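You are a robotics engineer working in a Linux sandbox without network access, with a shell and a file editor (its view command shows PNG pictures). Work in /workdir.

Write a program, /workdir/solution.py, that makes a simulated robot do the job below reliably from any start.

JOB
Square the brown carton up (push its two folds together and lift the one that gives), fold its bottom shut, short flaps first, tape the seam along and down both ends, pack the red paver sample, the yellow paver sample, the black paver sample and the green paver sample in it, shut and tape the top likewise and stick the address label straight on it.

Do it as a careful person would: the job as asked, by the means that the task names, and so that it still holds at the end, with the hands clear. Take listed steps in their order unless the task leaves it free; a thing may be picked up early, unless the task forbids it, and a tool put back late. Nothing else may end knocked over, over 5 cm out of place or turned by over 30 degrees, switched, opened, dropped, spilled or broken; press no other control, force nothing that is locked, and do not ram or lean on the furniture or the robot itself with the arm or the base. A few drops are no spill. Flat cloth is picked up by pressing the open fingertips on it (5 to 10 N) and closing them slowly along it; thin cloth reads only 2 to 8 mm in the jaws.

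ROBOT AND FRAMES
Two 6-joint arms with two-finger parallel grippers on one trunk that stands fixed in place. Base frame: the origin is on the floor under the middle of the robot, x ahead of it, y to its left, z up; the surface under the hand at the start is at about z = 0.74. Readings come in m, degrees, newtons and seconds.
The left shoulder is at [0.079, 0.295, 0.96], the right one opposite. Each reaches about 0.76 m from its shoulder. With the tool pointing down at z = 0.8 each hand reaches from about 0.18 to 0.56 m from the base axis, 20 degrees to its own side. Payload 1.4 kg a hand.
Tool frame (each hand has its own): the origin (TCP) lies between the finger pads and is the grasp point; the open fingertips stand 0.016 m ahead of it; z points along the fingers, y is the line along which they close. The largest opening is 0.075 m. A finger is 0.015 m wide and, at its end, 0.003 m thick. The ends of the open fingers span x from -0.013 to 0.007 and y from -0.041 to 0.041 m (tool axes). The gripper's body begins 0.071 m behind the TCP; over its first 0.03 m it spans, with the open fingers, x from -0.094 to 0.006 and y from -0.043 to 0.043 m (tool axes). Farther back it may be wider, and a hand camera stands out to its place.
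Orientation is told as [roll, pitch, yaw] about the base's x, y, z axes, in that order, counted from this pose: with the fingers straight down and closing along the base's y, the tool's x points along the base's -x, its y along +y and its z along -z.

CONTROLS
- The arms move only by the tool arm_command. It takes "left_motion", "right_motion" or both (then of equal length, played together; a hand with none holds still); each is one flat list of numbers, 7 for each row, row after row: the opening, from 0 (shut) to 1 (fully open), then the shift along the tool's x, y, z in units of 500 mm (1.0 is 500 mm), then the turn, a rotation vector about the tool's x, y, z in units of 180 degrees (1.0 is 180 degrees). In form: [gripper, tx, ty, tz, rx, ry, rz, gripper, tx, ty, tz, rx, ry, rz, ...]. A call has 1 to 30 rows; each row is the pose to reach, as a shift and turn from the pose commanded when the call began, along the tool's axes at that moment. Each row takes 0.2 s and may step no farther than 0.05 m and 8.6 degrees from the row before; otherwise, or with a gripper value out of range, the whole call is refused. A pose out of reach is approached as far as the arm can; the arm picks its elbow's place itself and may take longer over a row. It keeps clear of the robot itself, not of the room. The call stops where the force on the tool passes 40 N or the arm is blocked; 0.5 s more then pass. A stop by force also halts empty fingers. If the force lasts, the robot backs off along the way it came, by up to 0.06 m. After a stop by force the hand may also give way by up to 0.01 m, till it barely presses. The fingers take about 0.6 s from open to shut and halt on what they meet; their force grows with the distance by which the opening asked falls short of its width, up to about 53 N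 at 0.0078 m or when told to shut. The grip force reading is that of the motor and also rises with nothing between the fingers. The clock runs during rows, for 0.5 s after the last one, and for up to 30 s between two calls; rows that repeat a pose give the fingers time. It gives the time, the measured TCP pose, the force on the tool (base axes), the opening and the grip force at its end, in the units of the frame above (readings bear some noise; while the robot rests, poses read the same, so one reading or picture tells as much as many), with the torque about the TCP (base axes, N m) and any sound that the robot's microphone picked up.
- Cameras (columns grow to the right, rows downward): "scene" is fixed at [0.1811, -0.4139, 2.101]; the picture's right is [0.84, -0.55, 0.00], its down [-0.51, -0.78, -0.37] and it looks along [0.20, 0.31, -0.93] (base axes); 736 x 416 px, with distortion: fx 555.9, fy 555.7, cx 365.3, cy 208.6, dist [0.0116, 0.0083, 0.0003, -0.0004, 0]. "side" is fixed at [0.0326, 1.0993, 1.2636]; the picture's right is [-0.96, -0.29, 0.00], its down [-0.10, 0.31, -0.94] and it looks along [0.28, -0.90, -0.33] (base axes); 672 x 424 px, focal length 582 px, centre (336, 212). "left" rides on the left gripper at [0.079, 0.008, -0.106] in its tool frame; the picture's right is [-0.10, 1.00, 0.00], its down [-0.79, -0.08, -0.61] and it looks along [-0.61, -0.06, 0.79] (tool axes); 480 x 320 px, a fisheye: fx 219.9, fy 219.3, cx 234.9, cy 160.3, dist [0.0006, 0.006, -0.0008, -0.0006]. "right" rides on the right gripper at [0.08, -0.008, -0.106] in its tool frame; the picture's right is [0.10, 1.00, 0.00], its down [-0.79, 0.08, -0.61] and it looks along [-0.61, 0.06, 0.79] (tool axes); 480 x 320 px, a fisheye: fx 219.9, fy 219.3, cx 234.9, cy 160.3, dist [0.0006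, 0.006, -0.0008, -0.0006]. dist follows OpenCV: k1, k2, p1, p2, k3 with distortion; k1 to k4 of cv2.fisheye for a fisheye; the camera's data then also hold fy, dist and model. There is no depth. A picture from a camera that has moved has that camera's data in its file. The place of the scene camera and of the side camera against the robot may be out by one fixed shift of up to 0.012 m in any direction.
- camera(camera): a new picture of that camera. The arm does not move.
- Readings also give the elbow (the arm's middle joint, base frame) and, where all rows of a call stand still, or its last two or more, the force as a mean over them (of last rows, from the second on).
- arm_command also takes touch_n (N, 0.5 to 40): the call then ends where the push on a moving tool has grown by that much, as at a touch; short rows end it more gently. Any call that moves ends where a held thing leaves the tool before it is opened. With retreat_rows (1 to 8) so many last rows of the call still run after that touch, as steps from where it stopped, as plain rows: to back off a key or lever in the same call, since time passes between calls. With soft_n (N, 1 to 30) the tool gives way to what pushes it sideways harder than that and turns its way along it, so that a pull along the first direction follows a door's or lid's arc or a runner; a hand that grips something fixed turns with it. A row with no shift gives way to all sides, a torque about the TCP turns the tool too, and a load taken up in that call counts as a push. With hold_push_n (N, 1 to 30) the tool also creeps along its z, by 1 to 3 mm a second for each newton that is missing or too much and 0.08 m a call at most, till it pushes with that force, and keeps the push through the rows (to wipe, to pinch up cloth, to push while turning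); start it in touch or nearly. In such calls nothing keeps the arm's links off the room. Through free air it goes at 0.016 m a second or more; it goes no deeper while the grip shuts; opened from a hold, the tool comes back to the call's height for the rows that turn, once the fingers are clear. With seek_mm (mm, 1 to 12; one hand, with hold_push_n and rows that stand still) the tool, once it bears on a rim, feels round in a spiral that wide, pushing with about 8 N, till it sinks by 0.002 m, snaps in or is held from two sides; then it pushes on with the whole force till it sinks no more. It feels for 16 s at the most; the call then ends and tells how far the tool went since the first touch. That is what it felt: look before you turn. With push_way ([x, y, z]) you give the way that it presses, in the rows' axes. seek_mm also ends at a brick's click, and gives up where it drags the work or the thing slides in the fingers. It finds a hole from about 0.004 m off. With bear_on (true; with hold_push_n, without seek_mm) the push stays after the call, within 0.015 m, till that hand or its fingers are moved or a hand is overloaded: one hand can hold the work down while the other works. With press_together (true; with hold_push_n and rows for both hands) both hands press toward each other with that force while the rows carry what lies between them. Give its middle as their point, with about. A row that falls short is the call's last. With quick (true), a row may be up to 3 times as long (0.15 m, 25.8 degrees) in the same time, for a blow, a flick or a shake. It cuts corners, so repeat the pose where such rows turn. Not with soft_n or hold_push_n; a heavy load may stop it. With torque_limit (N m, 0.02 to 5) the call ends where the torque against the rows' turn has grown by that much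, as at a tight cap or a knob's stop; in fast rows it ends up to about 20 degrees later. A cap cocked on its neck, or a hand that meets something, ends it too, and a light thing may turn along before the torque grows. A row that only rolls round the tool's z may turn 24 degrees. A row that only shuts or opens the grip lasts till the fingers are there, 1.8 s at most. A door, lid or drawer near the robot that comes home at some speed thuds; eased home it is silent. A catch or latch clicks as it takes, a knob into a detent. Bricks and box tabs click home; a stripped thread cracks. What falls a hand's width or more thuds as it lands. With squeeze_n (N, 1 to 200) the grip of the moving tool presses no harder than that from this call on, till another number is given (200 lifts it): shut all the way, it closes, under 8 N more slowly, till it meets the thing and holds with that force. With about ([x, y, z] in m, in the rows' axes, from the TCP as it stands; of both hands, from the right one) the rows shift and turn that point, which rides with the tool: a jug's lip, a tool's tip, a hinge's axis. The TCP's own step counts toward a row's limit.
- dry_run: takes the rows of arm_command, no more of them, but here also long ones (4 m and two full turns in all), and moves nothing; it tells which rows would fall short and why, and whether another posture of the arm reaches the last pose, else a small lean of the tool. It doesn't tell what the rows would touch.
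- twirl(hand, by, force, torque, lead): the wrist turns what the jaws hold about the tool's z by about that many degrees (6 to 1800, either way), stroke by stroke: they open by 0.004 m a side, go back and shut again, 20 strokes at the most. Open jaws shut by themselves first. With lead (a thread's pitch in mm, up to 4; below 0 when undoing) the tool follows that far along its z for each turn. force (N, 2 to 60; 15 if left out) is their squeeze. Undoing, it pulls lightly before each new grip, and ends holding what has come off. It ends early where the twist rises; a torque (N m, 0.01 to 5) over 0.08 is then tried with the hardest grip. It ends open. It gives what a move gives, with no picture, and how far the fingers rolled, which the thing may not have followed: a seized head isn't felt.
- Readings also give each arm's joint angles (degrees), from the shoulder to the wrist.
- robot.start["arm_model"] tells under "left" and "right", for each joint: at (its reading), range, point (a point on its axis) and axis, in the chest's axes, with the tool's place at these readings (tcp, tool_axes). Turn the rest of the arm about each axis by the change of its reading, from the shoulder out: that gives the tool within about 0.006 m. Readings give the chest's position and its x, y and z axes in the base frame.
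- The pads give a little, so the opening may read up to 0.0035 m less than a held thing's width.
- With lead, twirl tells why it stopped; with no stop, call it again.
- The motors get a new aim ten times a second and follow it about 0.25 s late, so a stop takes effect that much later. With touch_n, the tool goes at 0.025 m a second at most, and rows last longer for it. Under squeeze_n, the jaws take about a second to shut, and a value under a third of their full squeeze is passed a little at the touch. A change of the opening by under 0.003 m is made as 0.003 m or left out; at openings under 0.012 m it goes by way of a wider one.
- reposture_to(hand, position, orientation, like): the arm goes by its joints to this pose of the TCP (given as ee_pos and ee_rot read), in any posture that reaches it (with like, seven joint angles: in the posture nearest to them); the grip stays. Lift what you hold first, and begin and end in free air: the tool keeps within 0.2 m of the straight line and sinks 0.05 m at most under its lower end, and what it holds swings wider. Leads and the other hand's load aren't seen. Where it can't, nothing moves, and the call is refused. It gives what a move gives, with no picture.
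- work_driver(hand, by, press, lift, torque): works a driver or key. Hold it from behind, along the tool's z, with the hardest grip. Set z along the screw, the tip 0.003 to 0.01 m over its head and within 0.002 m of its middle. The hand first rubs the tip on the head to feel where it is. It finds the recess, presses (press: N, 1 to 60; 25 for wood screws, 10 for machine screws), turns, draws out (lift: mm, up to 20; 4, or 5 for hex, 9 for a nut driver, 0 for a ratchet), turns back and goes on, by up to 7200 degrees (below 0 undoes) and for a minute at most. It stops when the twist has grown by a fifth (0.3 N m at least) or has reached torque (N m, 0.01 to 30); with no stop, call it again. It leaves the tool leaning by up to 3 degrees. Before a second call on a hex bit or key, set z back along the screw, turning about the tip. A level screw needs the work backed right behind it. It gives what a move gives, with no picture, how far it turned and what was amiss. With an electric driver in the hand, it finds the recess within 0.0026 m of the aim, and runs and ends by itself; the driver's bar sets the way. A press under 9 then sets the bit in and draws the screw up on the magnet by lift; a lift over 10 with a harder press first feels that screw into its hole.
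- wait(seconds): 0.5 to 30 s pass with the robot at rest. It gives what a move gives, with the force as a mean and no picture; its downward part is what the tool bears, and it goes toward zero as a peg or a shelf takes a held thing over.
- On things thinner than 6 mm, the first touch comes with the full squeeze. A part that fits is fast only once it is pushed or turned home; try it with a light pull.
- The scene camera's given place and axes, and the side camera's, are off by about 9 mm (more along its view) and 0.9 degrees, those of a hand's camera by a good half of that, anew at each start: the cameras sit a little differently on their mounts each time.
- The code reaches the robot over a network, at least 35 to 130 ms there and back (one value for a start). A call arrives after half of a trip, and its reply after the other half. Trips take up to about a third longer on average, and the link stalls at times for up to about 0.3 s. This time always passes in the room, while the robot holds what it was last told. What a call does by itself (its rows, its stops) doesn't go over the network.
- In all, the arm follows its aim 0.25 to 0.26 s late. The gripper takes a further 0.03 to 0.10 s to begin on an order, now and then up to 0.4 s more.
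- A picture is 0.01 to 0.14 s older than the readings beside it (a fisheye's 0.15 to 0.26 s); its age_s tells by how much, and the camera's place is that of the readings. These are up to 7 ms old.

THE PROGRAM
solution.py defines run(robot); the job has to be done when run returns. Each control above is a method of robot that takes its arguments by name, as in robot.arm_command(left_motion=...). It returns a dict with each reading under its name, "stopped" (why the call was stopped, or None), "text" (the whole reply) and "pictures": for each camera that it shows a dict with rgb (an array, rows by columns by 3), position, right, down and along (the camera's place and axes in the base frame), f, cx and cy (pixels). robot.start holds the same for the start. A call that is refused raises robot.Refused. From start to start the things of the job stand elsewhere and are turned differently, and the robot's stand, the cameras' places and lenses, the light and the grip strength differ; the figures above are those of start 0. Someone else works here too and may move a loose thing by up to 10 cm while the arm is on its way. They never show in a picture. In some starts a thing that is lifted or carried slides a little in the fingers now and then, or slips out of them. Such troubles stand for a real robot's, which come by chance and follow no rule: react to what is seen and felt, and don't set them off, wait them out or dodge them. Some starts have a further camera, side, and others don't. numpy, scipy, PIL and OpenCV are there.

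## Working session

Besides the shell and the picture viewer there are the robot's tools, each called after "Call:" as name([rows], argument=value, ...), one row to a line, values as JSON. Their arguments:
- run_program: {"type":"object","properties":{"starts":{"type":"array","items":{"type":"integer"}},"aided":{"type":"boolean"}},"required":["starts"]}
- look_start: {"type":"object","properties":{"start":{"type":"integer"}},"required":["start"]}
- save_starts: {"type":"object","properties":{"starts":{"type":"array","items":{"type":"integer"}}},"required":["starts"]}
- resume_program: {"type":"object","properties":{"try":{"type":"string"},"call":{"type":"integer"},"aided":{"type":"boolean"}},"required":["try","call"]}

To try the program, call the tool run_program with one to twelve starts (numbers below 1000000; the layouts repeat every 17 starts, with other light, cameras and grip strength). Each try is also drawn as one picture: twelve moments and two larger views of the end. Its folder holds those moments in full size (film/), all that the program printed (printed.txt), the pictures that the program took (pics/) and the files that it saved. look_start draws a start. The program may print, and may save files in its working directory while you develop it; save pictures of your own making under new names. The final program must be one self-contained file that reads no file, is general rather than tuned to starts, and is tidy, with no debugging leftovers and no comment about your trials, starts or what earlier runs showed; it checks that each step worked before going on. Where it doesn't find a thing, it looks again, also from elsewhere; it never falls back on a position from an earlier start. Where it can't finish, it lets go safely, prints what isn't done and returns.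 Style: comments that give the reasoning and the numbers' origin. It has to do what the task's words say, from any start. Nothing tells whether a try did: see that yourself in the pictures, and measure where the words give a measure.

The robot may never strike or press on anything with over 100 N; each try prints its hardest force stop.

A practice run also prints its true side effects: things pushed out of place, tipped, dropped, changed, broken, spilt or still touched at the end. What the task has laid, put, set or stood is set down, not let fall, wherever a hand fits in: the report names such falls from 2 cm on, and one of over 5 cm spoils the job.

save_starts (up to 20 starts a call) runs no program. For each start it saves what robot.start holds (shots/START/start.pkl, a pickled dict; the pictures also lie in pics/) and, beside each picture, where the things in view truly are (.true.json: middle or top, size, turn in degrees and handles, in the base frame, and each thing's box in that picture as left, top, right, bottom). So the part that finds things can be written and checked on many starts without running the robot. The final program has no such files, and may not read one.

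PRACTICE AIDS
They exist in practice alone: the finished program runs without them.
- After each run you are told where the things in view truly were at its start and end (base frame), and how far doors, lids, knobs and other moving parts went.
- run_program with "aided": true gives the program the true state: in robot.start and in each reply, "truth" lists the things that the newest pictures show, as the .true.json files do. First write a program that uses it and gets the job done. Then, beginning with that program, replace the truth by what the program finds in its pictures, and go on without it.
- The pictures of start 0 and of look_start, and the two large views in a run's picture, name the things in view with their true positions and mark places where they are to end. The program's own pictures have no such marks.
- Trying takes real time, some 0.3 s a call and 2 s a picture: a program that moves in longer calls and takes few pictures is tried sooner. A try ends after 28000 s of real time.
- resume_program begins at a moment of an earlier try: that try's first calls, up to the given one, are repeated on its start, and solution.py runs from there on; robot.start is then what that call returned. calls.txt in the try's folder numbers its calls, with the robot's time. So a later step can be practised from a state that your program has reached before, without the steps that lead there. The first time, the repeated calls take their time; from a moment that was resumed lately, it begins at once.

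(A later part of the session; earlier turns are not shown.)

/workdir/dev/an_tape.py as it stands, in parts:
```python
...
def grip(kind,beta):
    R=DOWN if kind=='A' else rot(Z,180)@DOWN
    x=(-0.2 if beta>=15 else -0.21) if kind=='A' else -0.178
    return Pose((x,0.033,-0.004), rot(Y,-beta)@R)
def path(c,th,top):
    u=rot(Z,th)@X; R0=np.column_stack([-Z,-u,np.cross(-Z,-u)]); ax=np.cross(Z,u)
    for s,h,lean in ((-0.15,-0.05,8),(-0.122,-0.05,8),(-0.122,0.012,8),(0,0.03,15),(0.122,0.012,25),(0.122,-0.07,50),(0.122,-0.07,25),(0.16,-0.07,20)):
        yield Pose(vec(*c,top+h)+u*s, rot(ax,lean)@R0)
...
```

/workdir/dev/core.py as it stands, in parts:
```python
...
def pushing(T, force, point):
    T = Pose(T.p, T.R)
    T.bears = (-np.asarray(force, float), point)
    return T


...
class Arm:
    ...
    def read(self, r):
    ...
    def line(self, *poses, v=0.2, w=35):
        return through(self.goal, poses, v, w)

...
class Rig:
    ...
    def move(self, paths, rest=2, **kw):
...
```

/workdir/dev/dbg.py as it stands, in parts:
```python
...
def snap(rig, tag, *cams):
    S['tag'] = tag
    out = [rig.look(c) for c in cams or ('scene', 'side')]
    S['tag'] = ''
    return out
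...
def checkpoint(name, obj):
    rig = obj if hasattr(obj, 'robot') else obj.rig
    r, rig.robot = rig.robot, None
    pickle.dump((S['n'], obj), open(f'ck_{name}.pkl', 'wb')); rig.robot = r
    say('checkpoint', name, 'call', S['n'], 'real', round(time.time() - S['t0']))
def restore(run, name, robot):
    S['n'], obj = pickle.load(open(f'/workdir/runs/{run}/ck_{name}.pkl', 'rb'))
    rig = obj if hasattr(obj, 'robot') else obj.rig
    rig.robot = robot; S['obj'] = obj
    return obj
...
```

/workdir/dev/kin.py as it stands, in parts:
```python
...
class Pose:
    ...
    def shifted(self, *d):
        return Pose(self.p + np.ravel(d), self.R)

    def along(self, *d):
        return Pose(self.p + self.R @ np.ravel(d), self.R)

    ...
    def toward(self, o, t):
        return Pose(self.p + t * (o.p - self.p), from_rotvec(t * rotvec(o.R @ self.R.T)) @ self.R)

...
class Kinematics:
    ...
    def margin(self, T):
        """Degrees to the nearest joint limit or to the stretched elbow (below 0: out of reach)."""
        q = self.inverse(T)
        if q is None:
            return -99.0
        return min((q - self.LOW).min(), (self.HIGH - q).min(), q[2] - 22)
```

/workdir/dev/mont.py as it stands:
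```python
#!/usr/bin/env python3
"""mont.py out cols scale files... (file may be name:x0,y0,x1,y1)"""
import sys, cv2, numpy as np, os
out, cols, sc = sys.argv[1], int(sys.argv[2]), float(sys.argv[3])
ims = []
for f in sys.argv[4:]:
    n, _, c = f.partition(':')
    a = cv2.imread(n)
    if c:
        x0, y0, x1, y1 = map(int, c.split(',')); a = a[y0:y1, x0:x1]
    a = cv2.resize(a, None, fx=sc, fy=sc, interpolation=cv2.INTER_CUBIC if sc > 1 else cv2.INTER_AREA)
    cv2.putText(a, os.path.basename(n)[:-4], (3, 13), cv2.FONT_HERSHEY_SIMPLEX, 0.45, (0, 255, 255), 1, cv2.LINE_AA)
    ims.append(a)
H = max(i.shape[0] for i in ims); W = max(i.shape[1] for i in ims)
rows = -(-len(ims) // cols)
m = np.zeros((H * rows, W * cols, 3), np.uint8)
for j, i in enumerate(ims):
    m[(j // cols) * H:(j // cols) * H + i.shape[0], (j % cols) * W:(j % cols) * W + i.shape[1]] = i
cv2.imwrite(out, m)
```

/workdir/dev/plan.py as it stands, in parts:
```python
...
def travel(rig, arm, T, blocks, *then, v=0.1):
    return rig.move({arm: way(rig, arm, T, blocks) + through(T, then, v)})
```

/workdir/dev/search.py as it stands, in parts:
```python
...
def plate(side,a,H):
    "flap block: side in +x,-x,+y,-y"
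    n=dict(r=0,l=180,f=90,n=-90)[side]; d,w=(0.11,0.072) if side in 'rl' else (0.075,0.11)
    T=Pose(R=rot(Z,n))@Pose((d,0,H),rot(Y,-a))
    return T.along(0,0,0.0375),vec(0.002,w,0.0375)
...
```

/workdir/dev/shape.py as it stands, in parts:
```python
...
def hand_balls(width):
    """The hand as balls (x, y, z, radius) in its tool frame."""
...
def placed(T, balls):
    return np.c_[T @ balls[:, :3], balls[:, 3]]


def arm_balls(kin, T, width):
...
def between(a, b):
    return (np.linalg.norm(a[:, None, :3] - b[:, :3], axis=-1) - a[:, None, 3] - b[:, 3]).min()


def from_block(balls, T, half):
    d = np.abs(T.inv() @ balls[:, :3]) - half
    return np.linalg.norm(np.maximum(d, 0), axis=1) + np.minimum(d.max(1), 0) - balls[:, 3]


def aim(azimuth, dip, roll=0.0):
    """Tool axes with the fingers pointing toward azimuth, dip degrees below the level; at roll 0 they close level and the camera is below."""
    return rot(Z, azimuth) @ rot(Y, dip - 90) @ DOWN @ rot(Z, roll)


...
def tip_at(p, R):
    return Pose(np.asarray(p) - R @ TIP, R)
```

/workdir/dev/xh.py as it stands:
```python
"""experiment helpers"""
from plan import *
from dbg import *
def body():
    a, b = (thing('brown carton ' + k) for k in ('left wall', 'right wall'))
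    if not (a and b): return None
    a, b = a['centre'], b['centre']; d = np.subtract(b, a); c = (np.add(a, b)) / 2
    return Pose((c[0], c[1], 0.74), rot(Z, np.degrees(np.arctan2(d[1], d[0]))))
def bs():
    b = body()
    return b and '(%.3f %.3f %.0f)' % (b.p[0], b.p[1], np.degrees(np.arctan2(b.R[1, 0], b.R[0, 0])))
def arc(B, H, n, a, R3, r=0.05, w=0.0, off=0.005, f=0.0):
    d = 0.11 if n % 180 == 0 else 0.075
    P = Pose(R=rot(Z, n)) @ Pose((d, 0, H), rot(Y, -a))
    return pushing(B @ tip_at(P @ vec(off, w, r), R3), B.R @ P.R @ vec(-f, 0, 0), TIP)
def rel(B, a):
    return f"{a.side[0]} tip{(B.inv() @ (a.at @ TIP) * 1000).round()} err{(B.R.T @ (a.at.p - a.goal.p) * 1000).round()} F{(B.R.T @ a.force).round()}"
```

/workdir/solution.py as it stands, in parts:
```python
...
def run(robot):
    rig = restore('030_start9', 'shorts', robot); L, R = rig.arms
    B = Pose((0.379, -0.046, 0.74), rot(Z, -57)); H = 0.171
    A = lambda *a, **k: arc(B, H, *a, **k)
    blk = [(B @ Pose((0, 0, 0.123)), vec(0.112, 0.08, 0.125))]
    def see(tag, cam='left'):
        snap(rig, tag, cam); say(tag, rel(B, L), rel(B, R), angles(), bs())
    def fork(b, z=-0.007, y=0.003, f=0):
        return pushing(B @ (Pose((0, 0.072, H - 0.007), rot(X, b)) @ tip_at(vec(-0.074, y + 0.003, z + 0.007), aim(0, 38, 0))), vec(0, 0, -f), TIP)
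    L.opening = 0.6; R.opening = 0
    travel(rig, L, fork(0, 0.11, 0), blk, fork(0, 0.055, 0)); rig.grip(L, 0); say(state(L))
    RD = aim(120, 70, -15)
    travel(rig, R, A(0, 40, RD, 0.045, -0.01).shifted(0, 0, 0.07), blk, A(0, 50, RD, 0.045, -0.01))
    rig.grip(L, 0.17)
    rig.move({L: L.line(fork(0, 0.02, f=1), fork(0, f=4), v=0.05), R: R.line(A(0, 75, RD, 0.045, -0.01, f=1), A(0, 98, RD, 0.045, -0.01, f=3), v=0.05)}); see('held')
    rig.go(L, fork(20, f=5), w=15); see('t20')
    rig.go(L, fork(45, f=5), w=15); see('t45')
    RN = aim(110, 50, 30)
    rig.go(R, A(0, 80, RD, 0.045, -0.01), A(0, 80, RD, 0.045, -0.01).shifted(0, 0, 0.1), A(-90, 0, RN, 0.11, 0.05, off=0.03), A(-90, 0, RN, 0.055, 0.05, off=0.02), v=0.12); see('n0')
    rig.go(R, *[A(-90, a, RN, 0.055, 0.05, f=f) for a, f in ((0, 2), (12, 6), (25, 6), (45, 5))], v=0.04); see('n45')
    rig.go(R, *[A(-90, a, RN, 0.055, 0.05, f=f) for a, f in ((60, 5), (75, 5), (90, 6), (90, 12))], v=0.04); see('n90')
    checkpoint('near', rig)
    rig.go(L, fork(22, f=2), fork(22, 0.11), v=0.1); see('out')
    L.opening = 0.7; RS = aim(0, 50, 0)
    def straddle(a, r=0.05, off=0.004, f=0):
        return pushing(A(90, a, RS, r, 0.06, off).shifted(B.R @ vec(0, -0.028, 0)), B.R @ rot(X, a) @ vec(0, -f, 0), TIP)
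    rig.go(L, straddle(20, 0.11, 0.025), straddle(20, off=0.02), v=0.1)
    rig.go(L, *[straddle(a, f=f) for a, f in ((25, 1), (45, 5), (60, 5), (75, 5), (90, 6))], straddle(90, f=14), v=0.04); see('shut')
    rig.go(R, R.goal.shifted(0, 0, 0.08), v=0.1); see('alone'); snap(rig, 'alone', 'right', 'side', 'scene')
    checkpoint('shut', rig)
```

Call:
resume_program(try="030_start9", call=165, aided=true)

```text
start 9: the program ran to its end; ended at 287 s after 26 calls; force stops 0; side effects: sample carton back bottom is still touched; sample carton front bottom is still touched; picture: runs/032_start9/film.png
truly, at the start (base frame, m): brown carton middle [0.41, -0.025, 0.742], turned -90.0 degrees; paver sample middle [0.312, 0.151, 0.757], turned -53.0 degrees; brown carton inside top [0.368, -0.025, 0.818], turned -90.0 degrees; paver sample middle [0.493, 0.338, 0.757], turned -121.0 degrees; paver sample middle [0.422, 0.204, 0.757], turned -15.0 degrees; paver sample middle [0.299, 0.344, 0.757], turned 126.0 degrees; address label middle [0.53, 0.22, 0.815], turned -90.0 degrees; brown carton left bottom flap middle [0.328, 0.01, 0.748], turned to 0.0 degrees (shut 90.0, open 0.0); brown carton front bottom flap middle [0.324, -0.025, 0.742], turned to 0.0 degrees (shut 90.0, open 0.0); brown carton back bottom flap middle [0.324, -0.175, 0.751], turned to 0.0 degrees (shut 90.0, open 0.0); brown carton left wall middle [0.41, 0.01, 0.748], turned to 2.0 degrees (shut 90.0, open 0.0); brown carton back wall middle [0.41, -0.175, 0.751], turned to 178.0 degrees (shut 90.0, open 0.0); brown carton left top flap middle [0.492, 0.01, 0.748], turned to 0.0 degrees (shut 90.0, open 0.0); brown carton front top flap middle [0.496, -0.025, 0.742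], turned to 0.0 degrees (shut 90.0, open 0.0); label feeder middle [0.556, 0.22, 0.777], turned -90.0 degrees; brown carton back top flap middle [0.496, -0.175, 0.751], turned to 0.0 degrees (shut 90.0, open 0.0)
truly, at the end (base frame, m): brown carton middle [0.292, -0.087, 0.864], turned -20.0 degrees; paver sample middle [0.312, 0.151, 0.757], turned -53.0 degrees; brown carton inside top [0.318, -0.015, 0.906], turned -20.0 degrees; paver sample middle [0.493, 0.338, 0.757], turned -121.0 degrees; paver sample middle [0.422, 0.204, 0.757], turned -15.0 degrees; paver sample middle [0.299, 0.344, 0.757], turned 126.0 degrees; address label middle [0.53, 0.22, 0.815], turned -90.0 degrees; brown carton back bottom flap middle [0.346, 0.043, 0.948], turned to 20.2 degrees (shut 90.0, open 0.0); brown carton back wall middle [0.35, 0.055, 0.864], turned to 92.5 degrees (shut 90.0, open 0.0); brown carton right bottom flap middle [0.391, -0.039, 0.91], turned to 87.9 degrees (shut 90.0, open 0.0); brown carton front bottom flap middle [0.292, -0.086, 0.95], turned to 1.1 degrees (shut 90.0, open 0.0); brown carton left bottom flap middle [0.25, 0.009, 0.918], turned to 75.5 degrees (shut 90.0, open 0.0); brown carton back top flap middle [0.351, 0.057, 0.778], turned to -2.6 degrees (shut 90.0, open 0.0); brown carton left wall middle [0.216, 0.023, 0.864], turned to 87.5 degrees (shut 90.0, open 0.0); brown carton front top flap middle [0.292, -0.086, 0.778], turned to 1.3 degrees (shut 90.0, open 0.0); brown carton left top flap middle [0.216, 0.022, 0.781], turned to 0.0 degrees (shut 90.0, open 0.0)
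truly, parts that move: brown carton left bottom flap turns from 90 (shut) to 0 (open) degrees: 0 at the start, 0 to 103.1 on the way, 75.5 at the end; brown carton front bottom flap turns from 90 (shut) to 0 (open) degrees: 0 at the start, -1.4 to 10 on the way, 1.1 at the end; brown carton back bottom flap turns from 90 (shut) to 0 (open) degrees: 0 at the start, -7.2 to 38.4 on the way, 20.2 at the end; brown carton left wall turns from 90 (shut) to 0 (open) degrees: 2 at the start, 2 to 87.7 on the way, 87.5 at the end; brown carton back wall turns from 90 (shut) to 0 (open) degrees: 178 at the start, 92.3 to 178 on the way, 92.5 at the end; brown carton left top flap turns from 90 (shut) to 0 (open) degrees: 0 at the start, 0 to 0 on the way, 0 at the end; brown carton front top flap turns from 90 (shut) to 0 (open) degrees: 0 at the start, -1 to 3.6 on the way, 1.3 at the end; brown carton back top flap turns from 90 (shut) to 0 (open) degrees: 0 at the start, -3.5 to 2.1 on the way, -2.6 at the end
```

```bash
cd /workdir; d=$(ls -d runs/*|tail -1); cat $d/log.txt; python dev/mont.py v/a.png 4 0.6 $d/p*.png
```

```text
[167|248] l at(0.3930 0.0673 0.9711 | -0.6 -51.8 -56.9) err[-1.6 -0.4 -1.2] 0.6d F[0. 0. 1.] w2.7
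[171|258] held l tip[-72.  78. 168.] err[1. 0. 4.] F[-3. -1.  6.] r tip[ 70. -12. 168.] err[ 5. -2. -2.] F[0. 0. 4.] bw=93 lw=87 rw=87 rbf=97 lbf=93 Kbf=-6 fbf=-1 rtf=-0 ltf=0 (0.370 -0.049 -57)
[173|260] t20 l tip[-73.  74. 170.] err[ 1. -3.  4.] F[-3.  3.  9.] r tip[ 70. -13. 168.] err[ 5. -3. -2.] F[-0. -1.  4.] bw=93 lw=87 rw=87 rbf=97 lbf=95 Kbf=10 fbf=-1 rtf=-0 ltf=0 (0.369 -0.050 -57)
[175|263] t45 l tip[-72.  74. 171.] err[ 2. -2.  3.] F[-3. -1.  6.] r tip[ 69. -13. 168.] err[ 4. -3. -2.] F[ 0. -1.  2.] bw=93 lw=87 rw=87 rbf=97 lbf=103 Kbf=38 fbf=-1 rtf=-0 ltf=0 (0.373 -0.049 -57)
[177|269] n0 l tip[-72.  74. 171.] err[ 2. -2.  3.] F[-2. -1.  6.] r tip[ 48. -96. 225.] err[-2. -1. -1.] F[1. 2. 2.] bw=93 lw=87 rw=87 fbf=-1 lbf=103 Kbf=38 rbf=97 ltf=0 Ktf=2 (0.373 -0.049 -57)
[179|272] n45 l tip[-74.  78. 172.] err[-0.  2.  3.] F[-1. -0.  6.] r tip[ 58. -40. 204.] err[ 8.  0. -9.] F[-1. -4. -4.] bw=93 lw=87 rw=87 fbf=2 lbf=102 Kbf=37 rbf=88 ltf=0 Ktf=2 (0.410 -0.043 -39)
[181|274] n90 l tip[-75.  80. 172.] err[-1.  3.  3.] F[-2.  0.  5.] r tip[ 58. -46. 146.] err[  8. -24. -28.] F[ 1. -0.  5.] bw=93 lw=87 rw=87 fbf=10 lbf=100 Kbf=36 rbf=88 ftf=-0 ltf=0 (0.419 -0.038 -34)
[181|274] checkpoint near call 181 real 86
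[183|278] out l tip[-91.  48. 261.] err[-16.  13. -13.] F[-4.  2. -1.] r tip[ 59. -64. 136.] err[  8. -42. -38.] F[ 3. -2.  3.] bw=92 lw=88 rw=88 lbf=87 Kbf=21 fbf=10 rbf=88 ftf=-1 ltf=0 (0.373 -0.005 -23)
[186|285] shut l tip[-67.  36. 180.] err[-6. 37.  5.] F[-0.  4. 17.] r tip[ 60. -68. 133.] err[  9. -45. -40.] F[ 2. -2.  3.] bw=92 lw=88 rw=88 Kbf=19 rbf=88 fbf=2 lbf=75 ftf=4 Ktf=-4 (0.328 -0.013 -17)
[188|287] alone l tip[-65.  30. 179.] err[-5. 31.  4.] F[ 1.  5. 15.] r tip[ 60. -43. 235.] err[  9. -22. -20.] F[ 3. -3. -2.] bw=92 lw=88 rw=88 Kbf=20 rbf=88 fbf=1 lbf=75 Ktf=-3 rtf=-0 (0.321 -0.015 -20)
[191|287] checkpoint shut call 191 real 122
[191|287] end real 122
```

View /workdir/v/a.png

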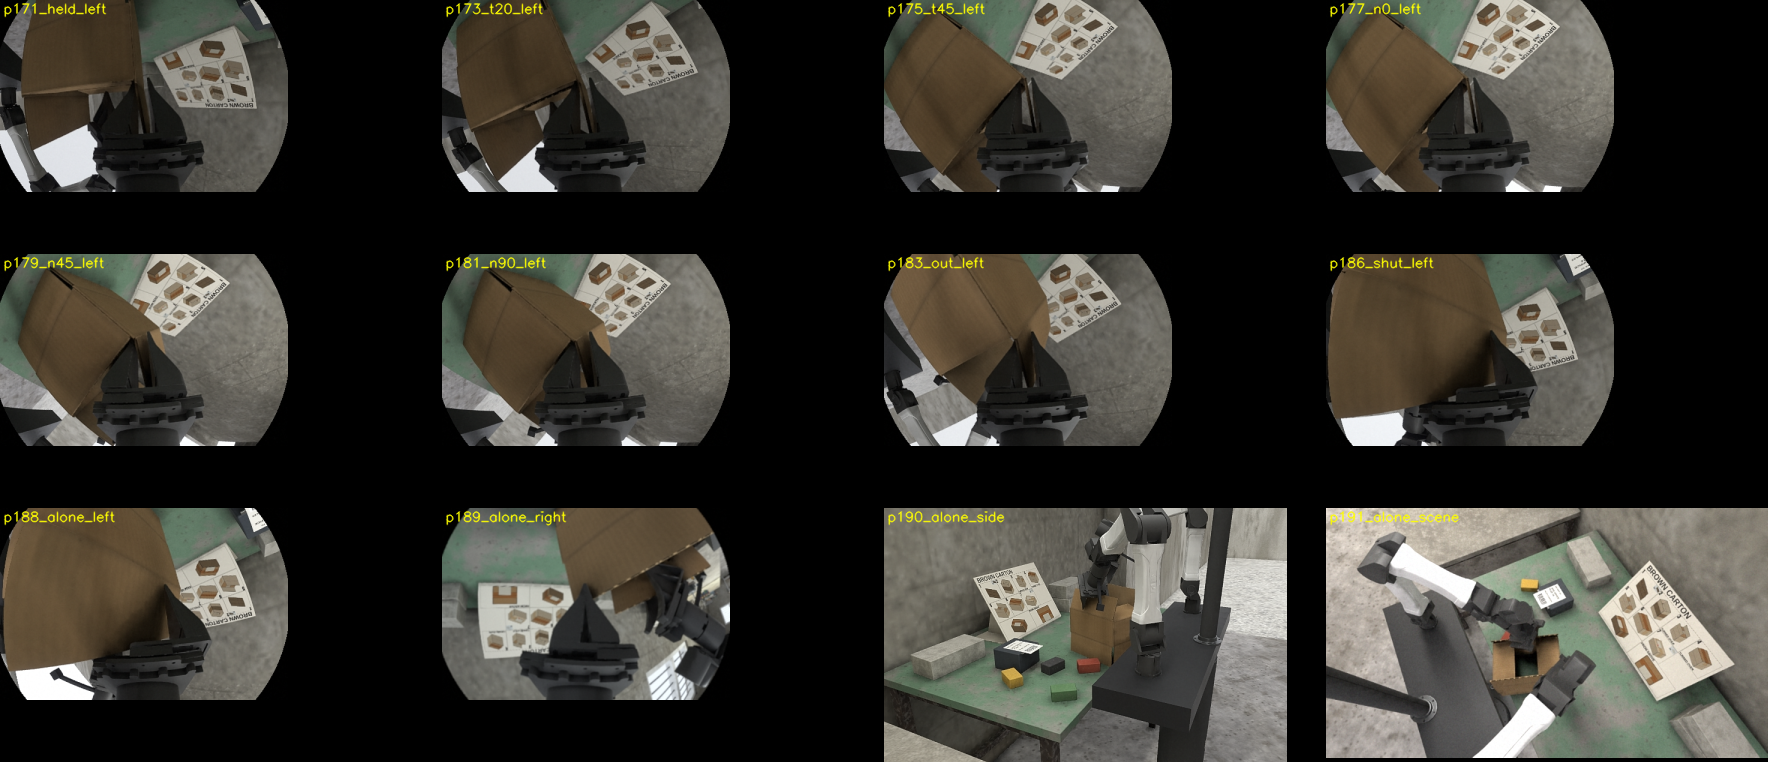

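```bash
cd /workdir
cat > /tmp/chk.py <<'E'
import sys; sys.path.insert(0,'/workdir/dev')
from plan import *
from xh import arc
import pickle,time
n,rig=pickle.load(open('/workdir/runs/030_start9/ck_shorts.pkl','rb')); L,R=rig.arms
from search import plate,walls
H=0.171; out=[]
for az in (90,105,120,135):
 for dip in (35,45,55):
  for roll in (0,30,60,90):
   m=99;c=1;c2=1;c3=1
   for B in (Pose((0.38,-0.045,0.74),rot(Z,-57)),Pose((0.45,-0.12,0.74),rot(Z,-68))):
    F=B@(Pose((0,0.072,H-0.007),rot(X,45))@tip_at(vec(-0.074,0.006,0),aim(0,38,0)))
    S=B@tip_at(vec(-0.07,0,H+0.008),aim(0,45,0))
    Rn=[arc(B,H,-90,a,aim(az,dip,roll),0.055,-0.025) for a in (0,45,90)]
    m=min([m]+[R.margin(T) for T in Rn]); c=min([c]+[between(arm_balls(L.kin,F,0.003),arm_balls(R.kin,T,0)) for T in Rn]); c2=min(c2,between(arm_balls(L.kin,S,0.05),arm_balls(R.kin,Rn[2],0)))
    c3=min([c3]+[from_block(placed(B.inv()@T,hand_balls(0)[4:]),*plate('n',a,H)).min() for T,a in zip(Rn,(5,45,90))])
   out.append((az,dip,roll,int(m),int(c*1000),int(c2*1000),int(c3*1000)))
print([o for o in out if o[3]>20 and o[6]>0 and o[4]>35])
E
python /tmp/chk.py
```

```text
[(90, 35, 0, 34, 47, 2, 20), (90, 35, 30, 32, 54, 33, 17), (90, 35, 60, 28, 60, 37, 15), (90, 35, 90, 22, 58, 38, 15), (90, 45, 0, 45, 42, -4, 26), (90, 45, 30, 43, 48, 22, 24), (90, 45, 60, 38, 56, 31, 22), (90, 45, 90, 22, 49, 38, 22), (90, 55, 30, 49, 44, 16, 26), (90, 55, 60, 49, 51, 20, 26), (90, 55, 90, 22, 42, 27, 28), (105, 35, 0, 33, 57, 14, 20), (105, 35, 30, 32, 60, 37, 17), (105, 35, 60, 29, 60, 38, 15), (105, 35, 90, 25, 60, 39, 15), (105, 45, 0, 44, 48, 1, 26), (105, 45, 30, 43, 59, 31, 24), (105, 45, 60, 40, 60, 38, 22), (105, 45, 90, 35, 60, 38, 22), (105, 55, 0, 50, 36, 0, 25), (105, 55, 30, 50, 55, 23, 23), (105, 55, 60, 51, 59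, 29, 23), (105, 55, 90, 40, 59, 38, 23), (120, 35, 0, 35, 61, 26, 20), (120, 35, 30, 36, 60, 37, 17), (120, 35, 60, 35, 60, 38, 15), (120, 35, 90, 31, 61, 39, 15), (120, 45, 0, 46, 54, 9, 26), (120, 45, 30, 47, 60, 37, 21), (120, 45, 60, 45, 60, 38, 19), (120, 45, 90, 41, 60, 38, 19), (120, 55, 0, 47, 39, -1, 24), (120, 55, 30, 47, 59, 27, 20), (120, 55, 60, 47, 59, 37, 18), (120, 55, 90, 49, 60, 38, 18), (135, 35, 0, 41, 61, 37, 20), (135, 35, 30, 44, 61, 38, 17), (135, 35, 60, 42, 60, 38, 12), (135, 35, 90, 41, 61, 39, 8), (135, 45, 0, 51, 58, 18, 22), (135, 45, 30, 51, 60, 38, 18), (135, 45, 60, 51, 60, 38, 12), (135, 45, 90, 50, 60, 38, 13), (135, 55, 0, 41, 40, 0, 20), (135, 55, 30, 40, 58, 31, 18), (135, 55, 60, 40, 60, 38, 13), (135, 55, 90, 41, 60, 38, 12)]
```

```bash
cd /workdir; python - <<'E'
s=open('solution.py').read()
a=s.index("    rig.go(L, fork(20, f=5)"); 
s=s[:a]+'''    rig.go(L, fork(45, f=5), w=15)
    L.opening = 0; rig.go(L, fork(45, -0.005, -0.003, f=5), v=0.01); see('pinched')
    RN = aim(120, 45, 55); N = lambda a, r=0.055, **k: A(-90, a, RN, r, -0.025, **k)
    rig.go(R, A(0, 80, RD, 0.045, -0.01), A(0, 80, RD, 0.045, -0.01).shifted(0, 0, 0.09), v=0.12)
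    travel(rig, R, N(0, off=0.035), blk, N(0, off=0.018))
    checkpoint('n0', rig)
    def hold(f): return pushing(fork(45, -0.005, -0.003), B.R @ vec(0, -f, -5), TIP)
    rig.move({R: R.line(*[N(a, f=f) for a, f in ((0, 2), (12, 6), (25, 6), (45, 5))], v=0.04), L: L.line(hold(3), hold(6), hold(6.1), hold(6), hold(6.1), hold(4))}); see('n45')
    rig.move({R: R.line(*[N(a, f=f) for a, f in ((60, 5), (75, 5), (90, 6), (90, 12))], v=0.04), L: L.line(hold(0))}); see('n90')
    checkpoint('near', rig)
    rig.grip(L, 0.2)
    rig.go(L, fork(25, 0.01, f=0), fork(25, 0.11), v=0.1); see('out')
    L.opening = 0.7; RS = aim(0, 45, 0)
    def straddle(a, r=0.05, off=0.004, f=0):
        return pushing(A(90, a, RS, r, 0.06, off).shifted(B.R @ vec(0, -0.028, 0.003)), B.R @ rot(X, a) @ vec(0, -f, 0), TIP)
    rig.go(L, straddle(20, 0.11, 0.025), straddle(20, off=0.02), v=0.1)
    rig.go(L, *[straddle(a, f=f) for a, f in ((25, 1), (45, 5), (60, 5), (75, 5), (90, 6))], straddle(90, f=14), v=0.04); see('shut')
    rig.go(R, R.goal.along(0, 0, -0.08), v=0.1); see('alone'); snap(rig, 'alone', 'right', 'side', 'scene')
    checkpoint('shut', rig)
'''
open('solution.py','w').write(s.replace("; see('held')",""))
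E
```

```text
(no output)
```

Call:
resume_program(try="030_start9", call=165, aided=true)

```text
start 9: the program ran to its end; ended at 291 s after 25 calls; force stops 0; side effects: sample carton left bottom is still touched; picture: runs/033_start9/film.png
truly, at the start (base frame, m): brown carton middle [0.41, -0.025, 0.742], turned -90.0 degrees; paver sample middle [0.312, 0.151, 0.757], turned -53.0 degrees; brown carton inside top [0.368, -0.025, 0.818], turned -90.0 degrees; paver sample middle [0.493, 0.338, 0.757], turned -121.0 degrees; paver sample middle [0.422, 0.204, 0.757], turned -15.0 degrees; paver sample middle [0.299, 0.344, 0.757], turned 126.0 degrees; address label middle [0.53, 0.22, 0.815], turned -90.0 degrees; brown carton left bottom flap middle [0.328, 0.01, 0.748], turned to 0.0 degrees (shut 90.0, open 0.0); brown carton front bottom flap middle [0.324, -0.025, 0.742], turned to 0.0 degrees (shut 90.0, open 0.0); brown carton back bottom flap middle [0.324, -0.175, 0.751], turned to 0.0 degrees (shut 90.0, open 0.0); brown carton left wall middle [0.41, 0.01, 0.748], turned to 2.0 degrees (shut 90.0, open 0.0); brown carton back wall middle [0.41, -0.175, 0.751], turned to 178.0 degrees (shut 90.0, open 0.0); brown carton left top flap middle [0.492, 0.01, 0.748], turned to 0.0 degrees (shut 90.0, open 0.0); brown carton front top flap middle [0.496, -0.025, 0.742], turned to 0.0 degrees (shut 90.0, open 0.0); label feeder middle [0.556, 0.22, 0.777], turned -90.0 degrees; brown carton back top flap middle [0.496, -0.175, 0.751], turned to 0.0 degrees (shut 90.0, open 0.0)
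truly, at the end (base frame, m): brown carton middle [0.283, -0.04, 0.864], turned -53.0 degrees; paver sample middle [0.312, 0.151, 0.757], turned -53.0 degrees; brown carton inside top [0.344, 0.006, 0.906], turned -53.0 degrees; paver sample middle [0.493, 0.338, 0.757], turned -121.0 degrees; paver sample middle [0.422, 0.204, 0.757], turned -15.0 degrees; paver sample middle [0.299, 0.344, 0.757], turned 126.0 degrees; address label middle [0.53, 0.22, 0.815], turned -90.0 degrees; brown carton left bottom flap middle [0.294, 0.073, 0.883], turned to 131.3 degrees (shut 90.0, open 0.0); brown carton left wall middle [0.277, 0.096, 0.864], turned to 90.4 degrees (shut 90.0, open 0.0); brown carton front bottom flap middle [0.289, -0.036, 0.949], turned to 10.5 degrees (shut 90.0, open 0.0); brown carton back wall middle [0.405, 0.054, 0.864], turned to 89.6 degrees (shut 90.0, open 0.0); brown carton left top flap middle [0.278, 0.095, 0.781], turned to 2.2 degrees (shut 90.0, open 0.0); brown carton right bottom flap middle [0.389, -0.053, 0.915], turned to 79.4 degrees (shut 90.0, open 0.0); brown carton back bottom flap middle [0.395, 0.046, 0.948], turned to 17.9 degrees (shut 90.0, open 0.0); brown carton front top flap middle [0.28, -0.043, 0.778], turned to -5.9 degrees (shut 90.0, open 0.0); brown carton back top flap middle [0.405, 0.053, 0.778], turned to 0.9 degrees (shut 90.0, open 0.0)
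truly, parts that move: brown carton left bottom flap turns from 90 (shut) to 0 (open) degrees: 0 at the start, 0 to 134 on the way, 131.3 at the end; brown carton front bottom flap turns from 90 (shut) to 0 (open) degrees: 0 at the start, -1.4 to 29.3 on the way, 10.5 at the end; brown carton back bottom flap turns from 90 (shut) to 0 (open) degrees: 0 at the start, -7.2 to 44.7 on the way, 17.9 at the end; brown carton left wall turns from 90 (shut) to 0 (open) degrees: 2 at the start, 2 to 90.4 on the way, 90.4 at the end; brown carton back wall turns from 90 (shut) to 0 (open) degrees: 178 at the start, 89.6 to 178 on the way, 89.6 at the end; brown carton left top flap turns from 90 (shut) to 0 (open) degrees: 0 at the start, -0.1 to 7.9 on the way, 2.2 at the end; brown carton front top flap turns from 90 (shut) to 0 (open) degrees: 0 at the start, -20.9 to 0.4 on the way, -5.9 at the end; brown carton back top flap turns from 90 (shut) to 0 (open) degrees: 0 at the start, 0 to 13.4 on the way, 0.9 at the end
```

```bash
cd /workdir; d=$(ls -d runs/*|tail -1); cat $d/log.txt; python dev/mont.py v/a.png 5 0.55 $d/p*.png
```

```text
[167|248] l at(0.3931 0.0678 0.9708 | -0.2 -51.9 -57.2) err[-1.5  0.1 -1.5] 0.5d F[-2.  1.  0.] w2.7
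[173|264] pinched l tip[-72.  69. 167.] err[ 2. -2.  2.] F[-3.  1.  8.] r tip[ 69. -13. 167.] err[ 4. -3. -3.] F[ 1. -2.  1.] bw=93 lw=87 rw=87 rbf=99 lbf=107 Kbf=43 fbf=-1 rtf=-0 ltf=0 (0.369 -0.047 -57)
[175|271] checkpoint n0 call 175 real 79
[177|274] n45 l tip[-74.  72. 167.] err[-0.  1.  2.] F[-3.  6.  8.] r tip[-24. -57. 209.] err[  1. -17.  -4.] F[ 3. -9.  8.] bw=93 lw=87 rw=87 fbf=29 lbf=107 Kbf=44 rbf=98 ltf=0 Ktf=3 (0.377 -0.043 -54)
[179|276] n90 l tip[-89.  94. 166.] err[-14.  22.   0.] F[-5.  9.  8.] r tip[-28. -32. 198.] err[ -3. -12.  21.] F[  5. -14.  26.] bw=93 lw=87 fbf=29 lbf=106 Kbf=45 rbf=98 ltf=0 Ktf=13 ftf=-21 None
[179|276] checkpoint near call 179 real 103
[182|281] out l tip[-94.  55. 259.] err[-19.  25. -13.] F[-0.  4. -2.] r tip[-10. -66. 129.] err[ 14. -44. -45.] F[ 1. -3.  4.] bw=90 lw=90 lbf=84 Kbf=11 fbf=25 rbf=83 ftf=-8 ltf=-0 Ktf=1 None
[185|288] shut l tip[-91.  -6. 137.] err[-29.  -3. -39.] F[1. 0. 4.] r tip[-11. -67. 127.] err[ 13. -45. -46.] F[ 0. -1.  3.] bw=90 lw=90 lbf=134 fbf=14 Kbf=18 rbf=81 ltf=8 ftf=-7 Ktf=1 None
[187|290] alone l tip[-110.  -11.  127.] err[-48.  -8. -48.] F[1. 0. 3.] r tip[  3. -69. 234.] err[-0.  0.  1.] F[-1.  0.  1.] bw=90 lw=90 lbf=131 fbf=10 rbf=79 Kbf=18 ltf=2 ftf=-6 Ktf=1 None
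[190|290] checkpoint shut call 190 real 148
[190|290] end real 148
```

View /workdir/v/a.png

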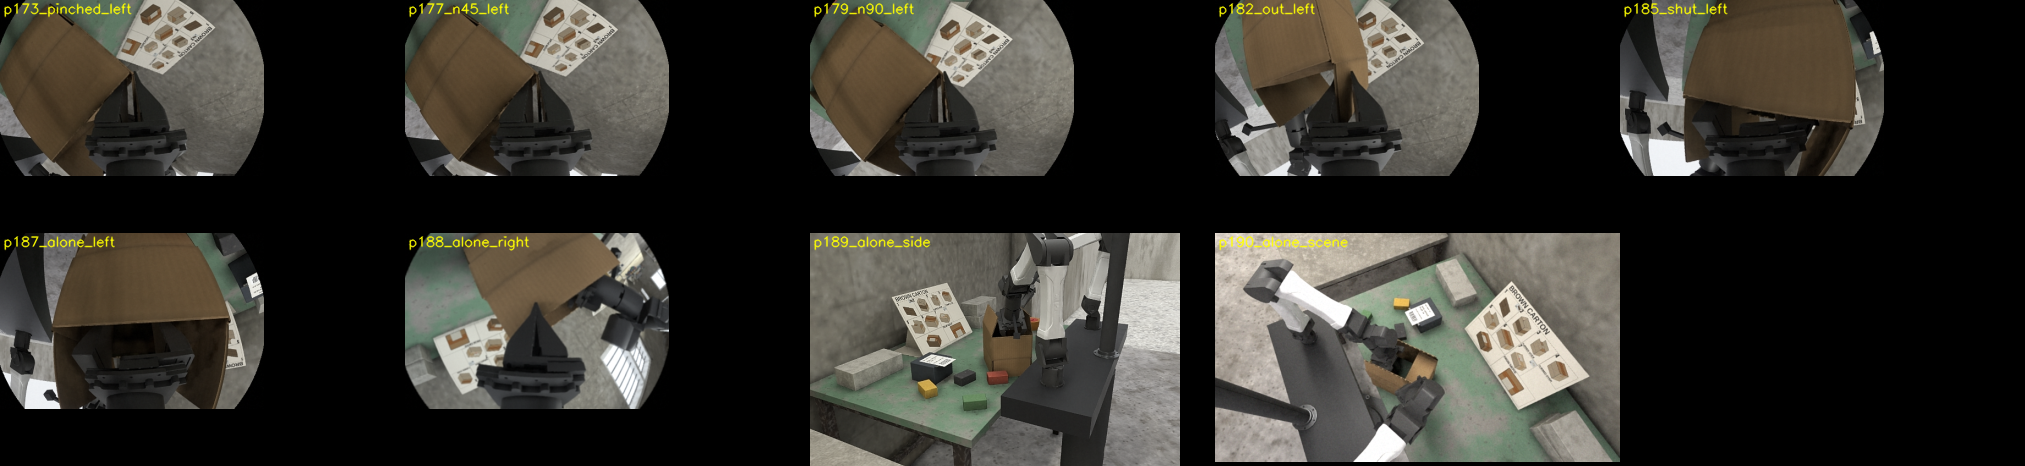

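```bash
cd /workdir; python - <<'E'
s=open('solution.py').read()
a=s.index("    L.opening = 0.6; R.opening = 0"); b=s.index("    checkpoint('near', rig)")
s=s[:a]+'''    RN = aim(120, 45, 55); N = lambda a, r=0.055, **k: A(-90, a, RN, r, -0.025, **k)
    def hold(b, f): return pushing(fork(b, -0.005, -0.003), B.R @ vec(0, -f, -5), TIP)
    def duet(keys):
        P = {L: [], R: []}; last = {L: L.goal, R: R.goal}
        for b, g, a, f, n in keys:
            for arm, T in ((L, hold(b, g)), (R, N(a, f=f))):
                A0 = last[arm]; f0 = getattr(A0, 'bears', (0 * Z,))[0]
                P[arm] += [pushing(A0.toward(T, t), -f0 - t * (T.bears[0] - f0), TIP) for t in np.arange(1, n + 1) / n]; last[arm] = T
        return rig.move(P)
    duet([(40, 1, 0, 2, 3), (38, 6, 10, 6, 3), (35, 6, 20, 6, 3), (22, 5, 30, 6, 4)]); see('n30')
    duet([(22, 3.5, 45, 5, 3), (22, 2.5, 60, 5, 3), (22, 1, 75, 5, 3), (22, 0, 88, 6, 3), (22, 0, 88, 12, 2)]); see('n90')
'''+s[b:]
s=s.replace("restore('030_start9', 'shorts'","restore('033_start9', 'n0'").replace("fork(25, 0.01, f=0), fork(25, 0.11)","fork(22, 0.01, f=0), fork(22, 0.11)")
open('solution.py','w').write(s)
E
```

```text
(no output)
```

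Call:
resume_program(try="033_start9", call=175, aided=true)

```text
start 9: the program ran to its end; ended at 292 s after 15 calls; force stops 0; side effects: sample carton left bottom is still touched; picture: runs/034_start9/film.png
truly, at the start (base frame, m): brown carton middle [0.41, -0.025, 0.742], turned -90.0 degrees; paver sample middle [0.312, 0.151, 0.757], turned -53.0 degrees; brown carton inside top [0.368, -0.025, 0.818], turned -90.0 degrees; paver sample middle [0.493, 0.338, 0.757], turned -121.0 degrees; paver sample middle [0.422, 0.204, 0.757], turned -15.0 degrees; paver sample middle [0.299, 0.344, 0.757], turned 126.0 degrees; address label middle [0.53, 0.22, 0.815], turned -90.0 degrees; brown carton left bottom flap middle [0.328, 0.01, 0.748], turned to 0.0 degrees (shut 90.0, open 0.0); brown carton front bottom flap middle [0.324, -0.025, 0.742], turned to 0.0 degrees (shut 90.0, open 0.0); brown carton back bottom flap middle [0.324, -0.175, 0.751], turned to 0.0 degrees (shut 90.0, open 0.0); brown carton left wall middle [0.41, 0.01, 0.748], turned to 2.0 degrees (shut 90.0, open 0.0); brown carton back wall middle [0.41, -0.175, 0.751], turned to 178.0 degrees (shut 90.0, open 0.0); brown carton left top flap middle [0.492, 0.01, 0.748], turned to 0.0 degrees (shut 90.0, open 0.0); brown carton front top flap middle [0.496, -0.025, 0.742], turned to 0.0 degrees (shut 90.0, open 0.0); label feeder middle [0.556, 0.22, 0.777], turned -90.0 degrees; brown carton back top flap middle [0.496, -0.175, 0.751], turned to 0.0 degrees (shut 90.0, open 0.0)
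truly, at the end (base frame, m): brown carton middle [0.31, -0.05, 0.864], turned -43.0 degrees; paver sample middle [0.31, 0.155, 0.757], turned -53.0 degrees; brown carton inside top [0.362, 0.006, 0.906], turned -43.0 degrees; paver sample middle [0.493, 0.338, 0.757], turned -121.0 degrees; paver sample middle [0.422, 0.204, 0.757], turned -15.0 degrees; paver sample middle [0.299, 0.344, 0.757], turned 126.0 degrees; address label middle [0.53, 0.22, 0.815], turned -90.0 degrees; brown carton left bottom flap middle [0.295, 0.07, 0.878], turned to 143.5 degrees (shut 90.0, open 0.0); brown carton left wall middle [0.278, 0.084, 0.864], turned to 91.9 degrees (shut 90.0, open 0.0); brown carton front bottom flap middle [0.311, -0.049, 0.95], turned to 2.6 degrees (shut 90.0, open 0.0); brown carton left top flap middle [0.279, 0.084, 0.782], turned to 2.0 degrees (shut 90.0, open 0.0); brown carton back wall middle [0.41, 0.066, 0.864], turned to 88.1 degrees (shut 90.0, open 0.0); brown carton back bottom flap middle [0.401, 0.057, 0.948], turned to 20.1 degrees (shut 90.0, open 0.0); brown carton right bottom flap middle [0.414, -0.043, 0.917], turned to 76.6 degrees (shut 90.0, open 0.0); brown carton front top flap middle [0.31, -0.049, 0.778], turned to 0.8 degrees (shut 90.0, open 0.0); brown carton back top flap middle [0.41, 0.066, 0.778], turned to 1.1 degrees (shut 90.0, open 0.0)
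truly, parts that move: brown carton left bottom flap turns from 90 (shut) to 0 (open) degrees: 0 at the start, 0 to 144.5 on the way, 143.5 at the end; brown carton front bottom flap turns from 90 (shut) to 0 (open) degrees: 0 at the start, -1.4 to 13.2 on the way, 2.6 at the end; brown carton back bottom flap turns from 90 (shut) to 0 (open) degrees: 0 at the start, -7.2 to 43.1 on the way, 20.1 at the end; brown carton left wall turns from 90 (shut) to 0 (open) degrees: 2 at the start, 2 to 92 on the way, 91.9 at the end; brown carton back wall turns from 90 (shut) to 0 (open) degrees: 178 at the start, 88 to 178 on the way, 88.1 at the end; brown carton left top flap turns from 90 (shut) to 0 (open) degrees: 0 at the start, 0 to 2.6 on the way, 2 at the end; brown carton front top flap turns from 90 (shut) to 0 (open) degrees: 0 at the start, -13.7 to 0.9 on the way, 0.8 at the end; brown carton back top flap turns from 90 (shut) to 0 (open) degrees: 0 at the start, 0 to 6.8 on the way, 1.1 at the end
```

```bash
cd /workdir; d=$(ls -d runs/*|tail -1); cat $d/log.txt; python dev/mont.py v/a.png 4 0.55 $d/p*.png
```

```text
[177|275] n30 l tip[-73.  77. 169.] err[1. 5. 3.] F[2. 5. 5.] r tip[-20. -64. 205.] err[  5. -12. -15.] F[ 1. -6. -0.] bw=92 lw=88 fbf=13 lbf=97 Kbf=25 rbf=88 ltf=0 Ktf=5 ftf=0 None
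[179|279] n90 l tip[-83.  98. 169.] err[-9. 25.  3.] F[0. 7. 3.] r tip[-23. -49. 165.] err[  2. -28. -11.] F[  1. -10.  16.] bw=93 lw=87 fbf=13 lbf=97 Kbf=27 rbf=88 ftf=-14 ltf=0 Ktf=7 None
[179|279] checkpoint near call 179 real 100
[182|283] out l tip[-76.  36. 273.] err[-1.  2. -2.] F[ 1. -1. -2.] r tip[-14. -46. 151.] err[ 10. -24. -26.] F[-1. -1.  8.] bw=91 lw=89 rw=89 fbf=12 lbf=80 Kbf=22 rbf=84 ftf=-2 ltf=0 (0.408 -0.011 -36)
[185|290] shut l tip[-100.   -6.  130.] err[-38.  -3. -46.] F[0. 1. 2.] r tip[-13. -65. 130.] err[ 11. -42. -45.] F[-0. -1.  2.] bw=88 lw=92 lbf=144 fbf=-0 Kbf=21 rbf=77 ltf=3 ftf=1 Ktf=1 None
[187|292] alone l tip[-110.  -10.  125.] err[-48.  -7. -51.] F[1. 0. 3.] r tip[  4. -69. 235.] err[ 0. -0.  0.] F[1. 1. 0.] bw=88 lw=92 lbf=144 fbf=3 Kbf=20 rbf=77 ltf=2 ftf=1 Ktf=1 None
[190|292] checkpoint shut call 190 real 137
[190|292] end real 137
```

View /workdir/v/a.png

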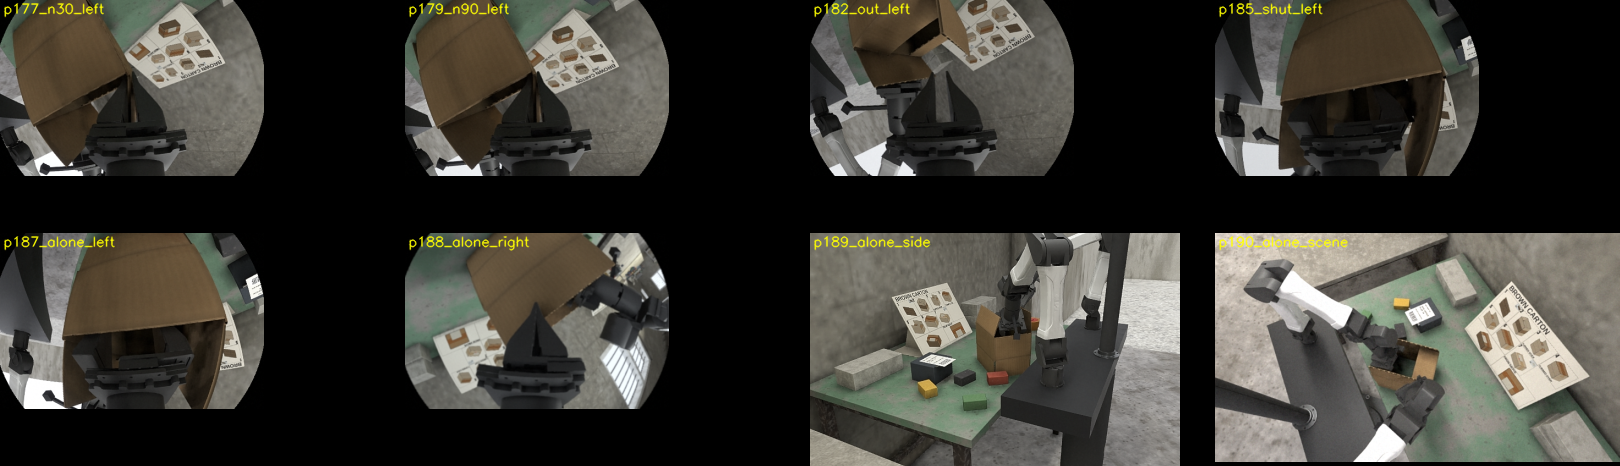

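```bash
cd /workdir; python - <<'E'
s=open('solution.py').read()
a=s.index("    duet([(40, 1"); b=s.index("    checkpoint('near', rig)")
s=s[:a]+'''    def level(d, f): return pushing(B @ tip_at(vec(-0.025, -0.08 + d, H + 0.062), RN), B.R @ vec(0, f, 0), TIP)
    rig.move({R: R.line(level(0, 2), level(0.008, 6), level(0.025, 7), v=0.03), L: L.line(hold(40, 2), hold(40, 6), w=10)}); see('n20')
    rig.move({R: R.line(level(0.04, 4), v=0.02), L: L.line(hold(22, 4), w=20)}); see('n35')
    N = lambda a, r=0.06, **k: A(-90, a, RN, r, -0.025, **k).shifted(0, 0, 0)
    H += 0.003; hold0 = L.goal
    rig.move({R: R.line(*[N(a, f=f) for a, f in ((50, 4), (60, 4), (75, 4), (90, 5), (90, 12))], v=0.04), L: L.line(pushing(hold0, vec(0, 0, -3), TIP))}); H -= 0.003; see('n90')
'''+s[b:]
open('solution.py','w').write(s)
E
```

```text
(no output)
```

Call:
resume_program(try="033_start9", call=175, aided=true)

```text
start 9: the program ran to its end; ended at 292 s after 17 calls; force stops 0; side effects: sample carton back bottom is still touched; sample carton front bottom is still touched; picture: runs/035_start9/film.png
truly, at the start (base frame, m): brown carton middle [0.41, -0.025, 0.742], turned -90.0 degrees; paver sample middle [0.312, 0.151, 0.757], turned -53.0 degrees; brown carton inside top [0.368, -0.025, 0.818], turned -90.0 degrees; paver sample middle [0.493, 0.338, 0.757], turned -121.0 degrees; paver sample middle [0.422, 0.204, 0.757], turned -15.0 degrees; paver sample middle [0.299, 0.344, 0.757], turned 126.0 degrees; address label middle [0.53, 0.22, 0.815], turned -90.0 degrees; brown carton left bottom flap middle [0.328, 0.01, 0.748], turned to 0.0 degrees (shut 90.0, open 0.0); brown carton front bottom flap middle [0.324, -0.025, 0.742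], turned to 0.0 degrees (shut 90.0, open 0.0); brown carton back bottom flap middle [0.324, -0.175, 0.751], turned to 0.0 degrees (shut 90.0, open 0.0); brown carton left wall middle [0.41, 0.01, 0.748], turned to 2.0 degrees (shut 90.0, open 0.0); brown carton back wall middle [0.41, -0.175, 0.751], turned to 178.0 degrees (shut 90.0, open 0.0); brown carton left top flap middle [0.492, 0.01, 0.748], turned to 0.0 degrees (shut 90.0, open 0.0); brown carton front top flap middle [0.496, -0.025, 0.742], turned to 0.0 degrees (shut 90.0, open 0.0); label feeder middle [0.556, 0.22, 0.777], turned -90.0 degrees; brown carton back top flap middle [0.496, -0.175, 0.751], turned to 0.0 degrees (shut 90.0, open 0.0)
truly, at the end (base frame, m): brown carton middle [0.3, -0.093, 0.864], turned -48.0 degrees; paver sample middle [0.312, 0.151, 0.757], turned -53.0 degrees; brown carton inside top [0.357, -0.042, 0.906], turned -48.0 degrees; paver sample middle [0.493, 0.338, 0.757], turned -121.0 degrees; paver sample middle [0.422, 0.204, 0.757], turned -15.0 degrees; paver sample middle [0.299, 0.344, 0.757], turned 126.0 degrees; address label middle [0.53, 0.22, 0.815], turned -90.0 degrees; brown carton front bottom flap middle [0.301, -0.091, 0.95], turned to 3.4 degrees (shut 90.0, open 0.0); brown carton back bottom flap middle [0.406, 0.001, 0.948], turned to 18.3 degrees (shut 90.0, open 0.0); brown carton left bottom flap middle [0.308, 0.014, 0.914], turned to 81.1 degrees (shut 90.0, open 0.0); brown carton back wall middle [0.415, 0.009, 0.864], turned to 90.1 degrees (shut 90.0, open 0.0); brown carton left wall middle [0.283, 0.042, 0.864], turned to 89.9 degrees (shut 90.0, open 0.0); brown carton right bottom flap middle [0.406, -0.097, 0.914], turned to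 81.1 degrees (shut 90.0, open 0.0); brown carton right wall middle [0.432, -0.125, 0.864], turned to 89.9 degrees (shut 90.0, open 0.0); brown carton back top flap middle [0.416, 0.011, 0.778], turned to -3.2 degrees (shut 90.0, open 0.0); brown carton left top flap middle [0.283, 0.042, 0.781], turned to 0.0 degrees (shut 90.0, open 0.0)
truly, parts that move: brown carton left bottom flap turns from 90 (shut) to 0 (open) degrees: 0 at the start, 0 to 107 on the way, 81.1 at the end; brown carton front bottom flap turns from 90 (shut) to 0 (open) degrees: 0 at the start, -1.4 to 24.7 on the way, 3.4 at the end; brown carton back bottom flap turns from 90 (shut) to 0 (open) degrees: 0 at the start, 0 to 43.1 on the way, 18.3 at the end; brown carton left wall turns from 90 (shut) to 0 (open) degrees: 2 at the start, 2 to 89.9 on the way, 89.9 at the end; brown carton back wall turns from 90 (shut) to 0 (open) degrees: 178 at the start, 90.1 to 178 on the way, 90.1 at the end; brown carton left top flap turns from 90 (shut) to 0 (open) degrees: 0 at the start, 0 to 0 on the way, 0 at the end; brown carton front top flap turns from 90 (shut) to 0 (open) degrees: 0 at the start, 0 to 0.5 on the way, 0.5 at the end; brown carton back top flap turns from 90 (shut) to 0 (open) degrees: 0 at the start, -3.2 to 0.5 on the way, -3.2 at the end
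```

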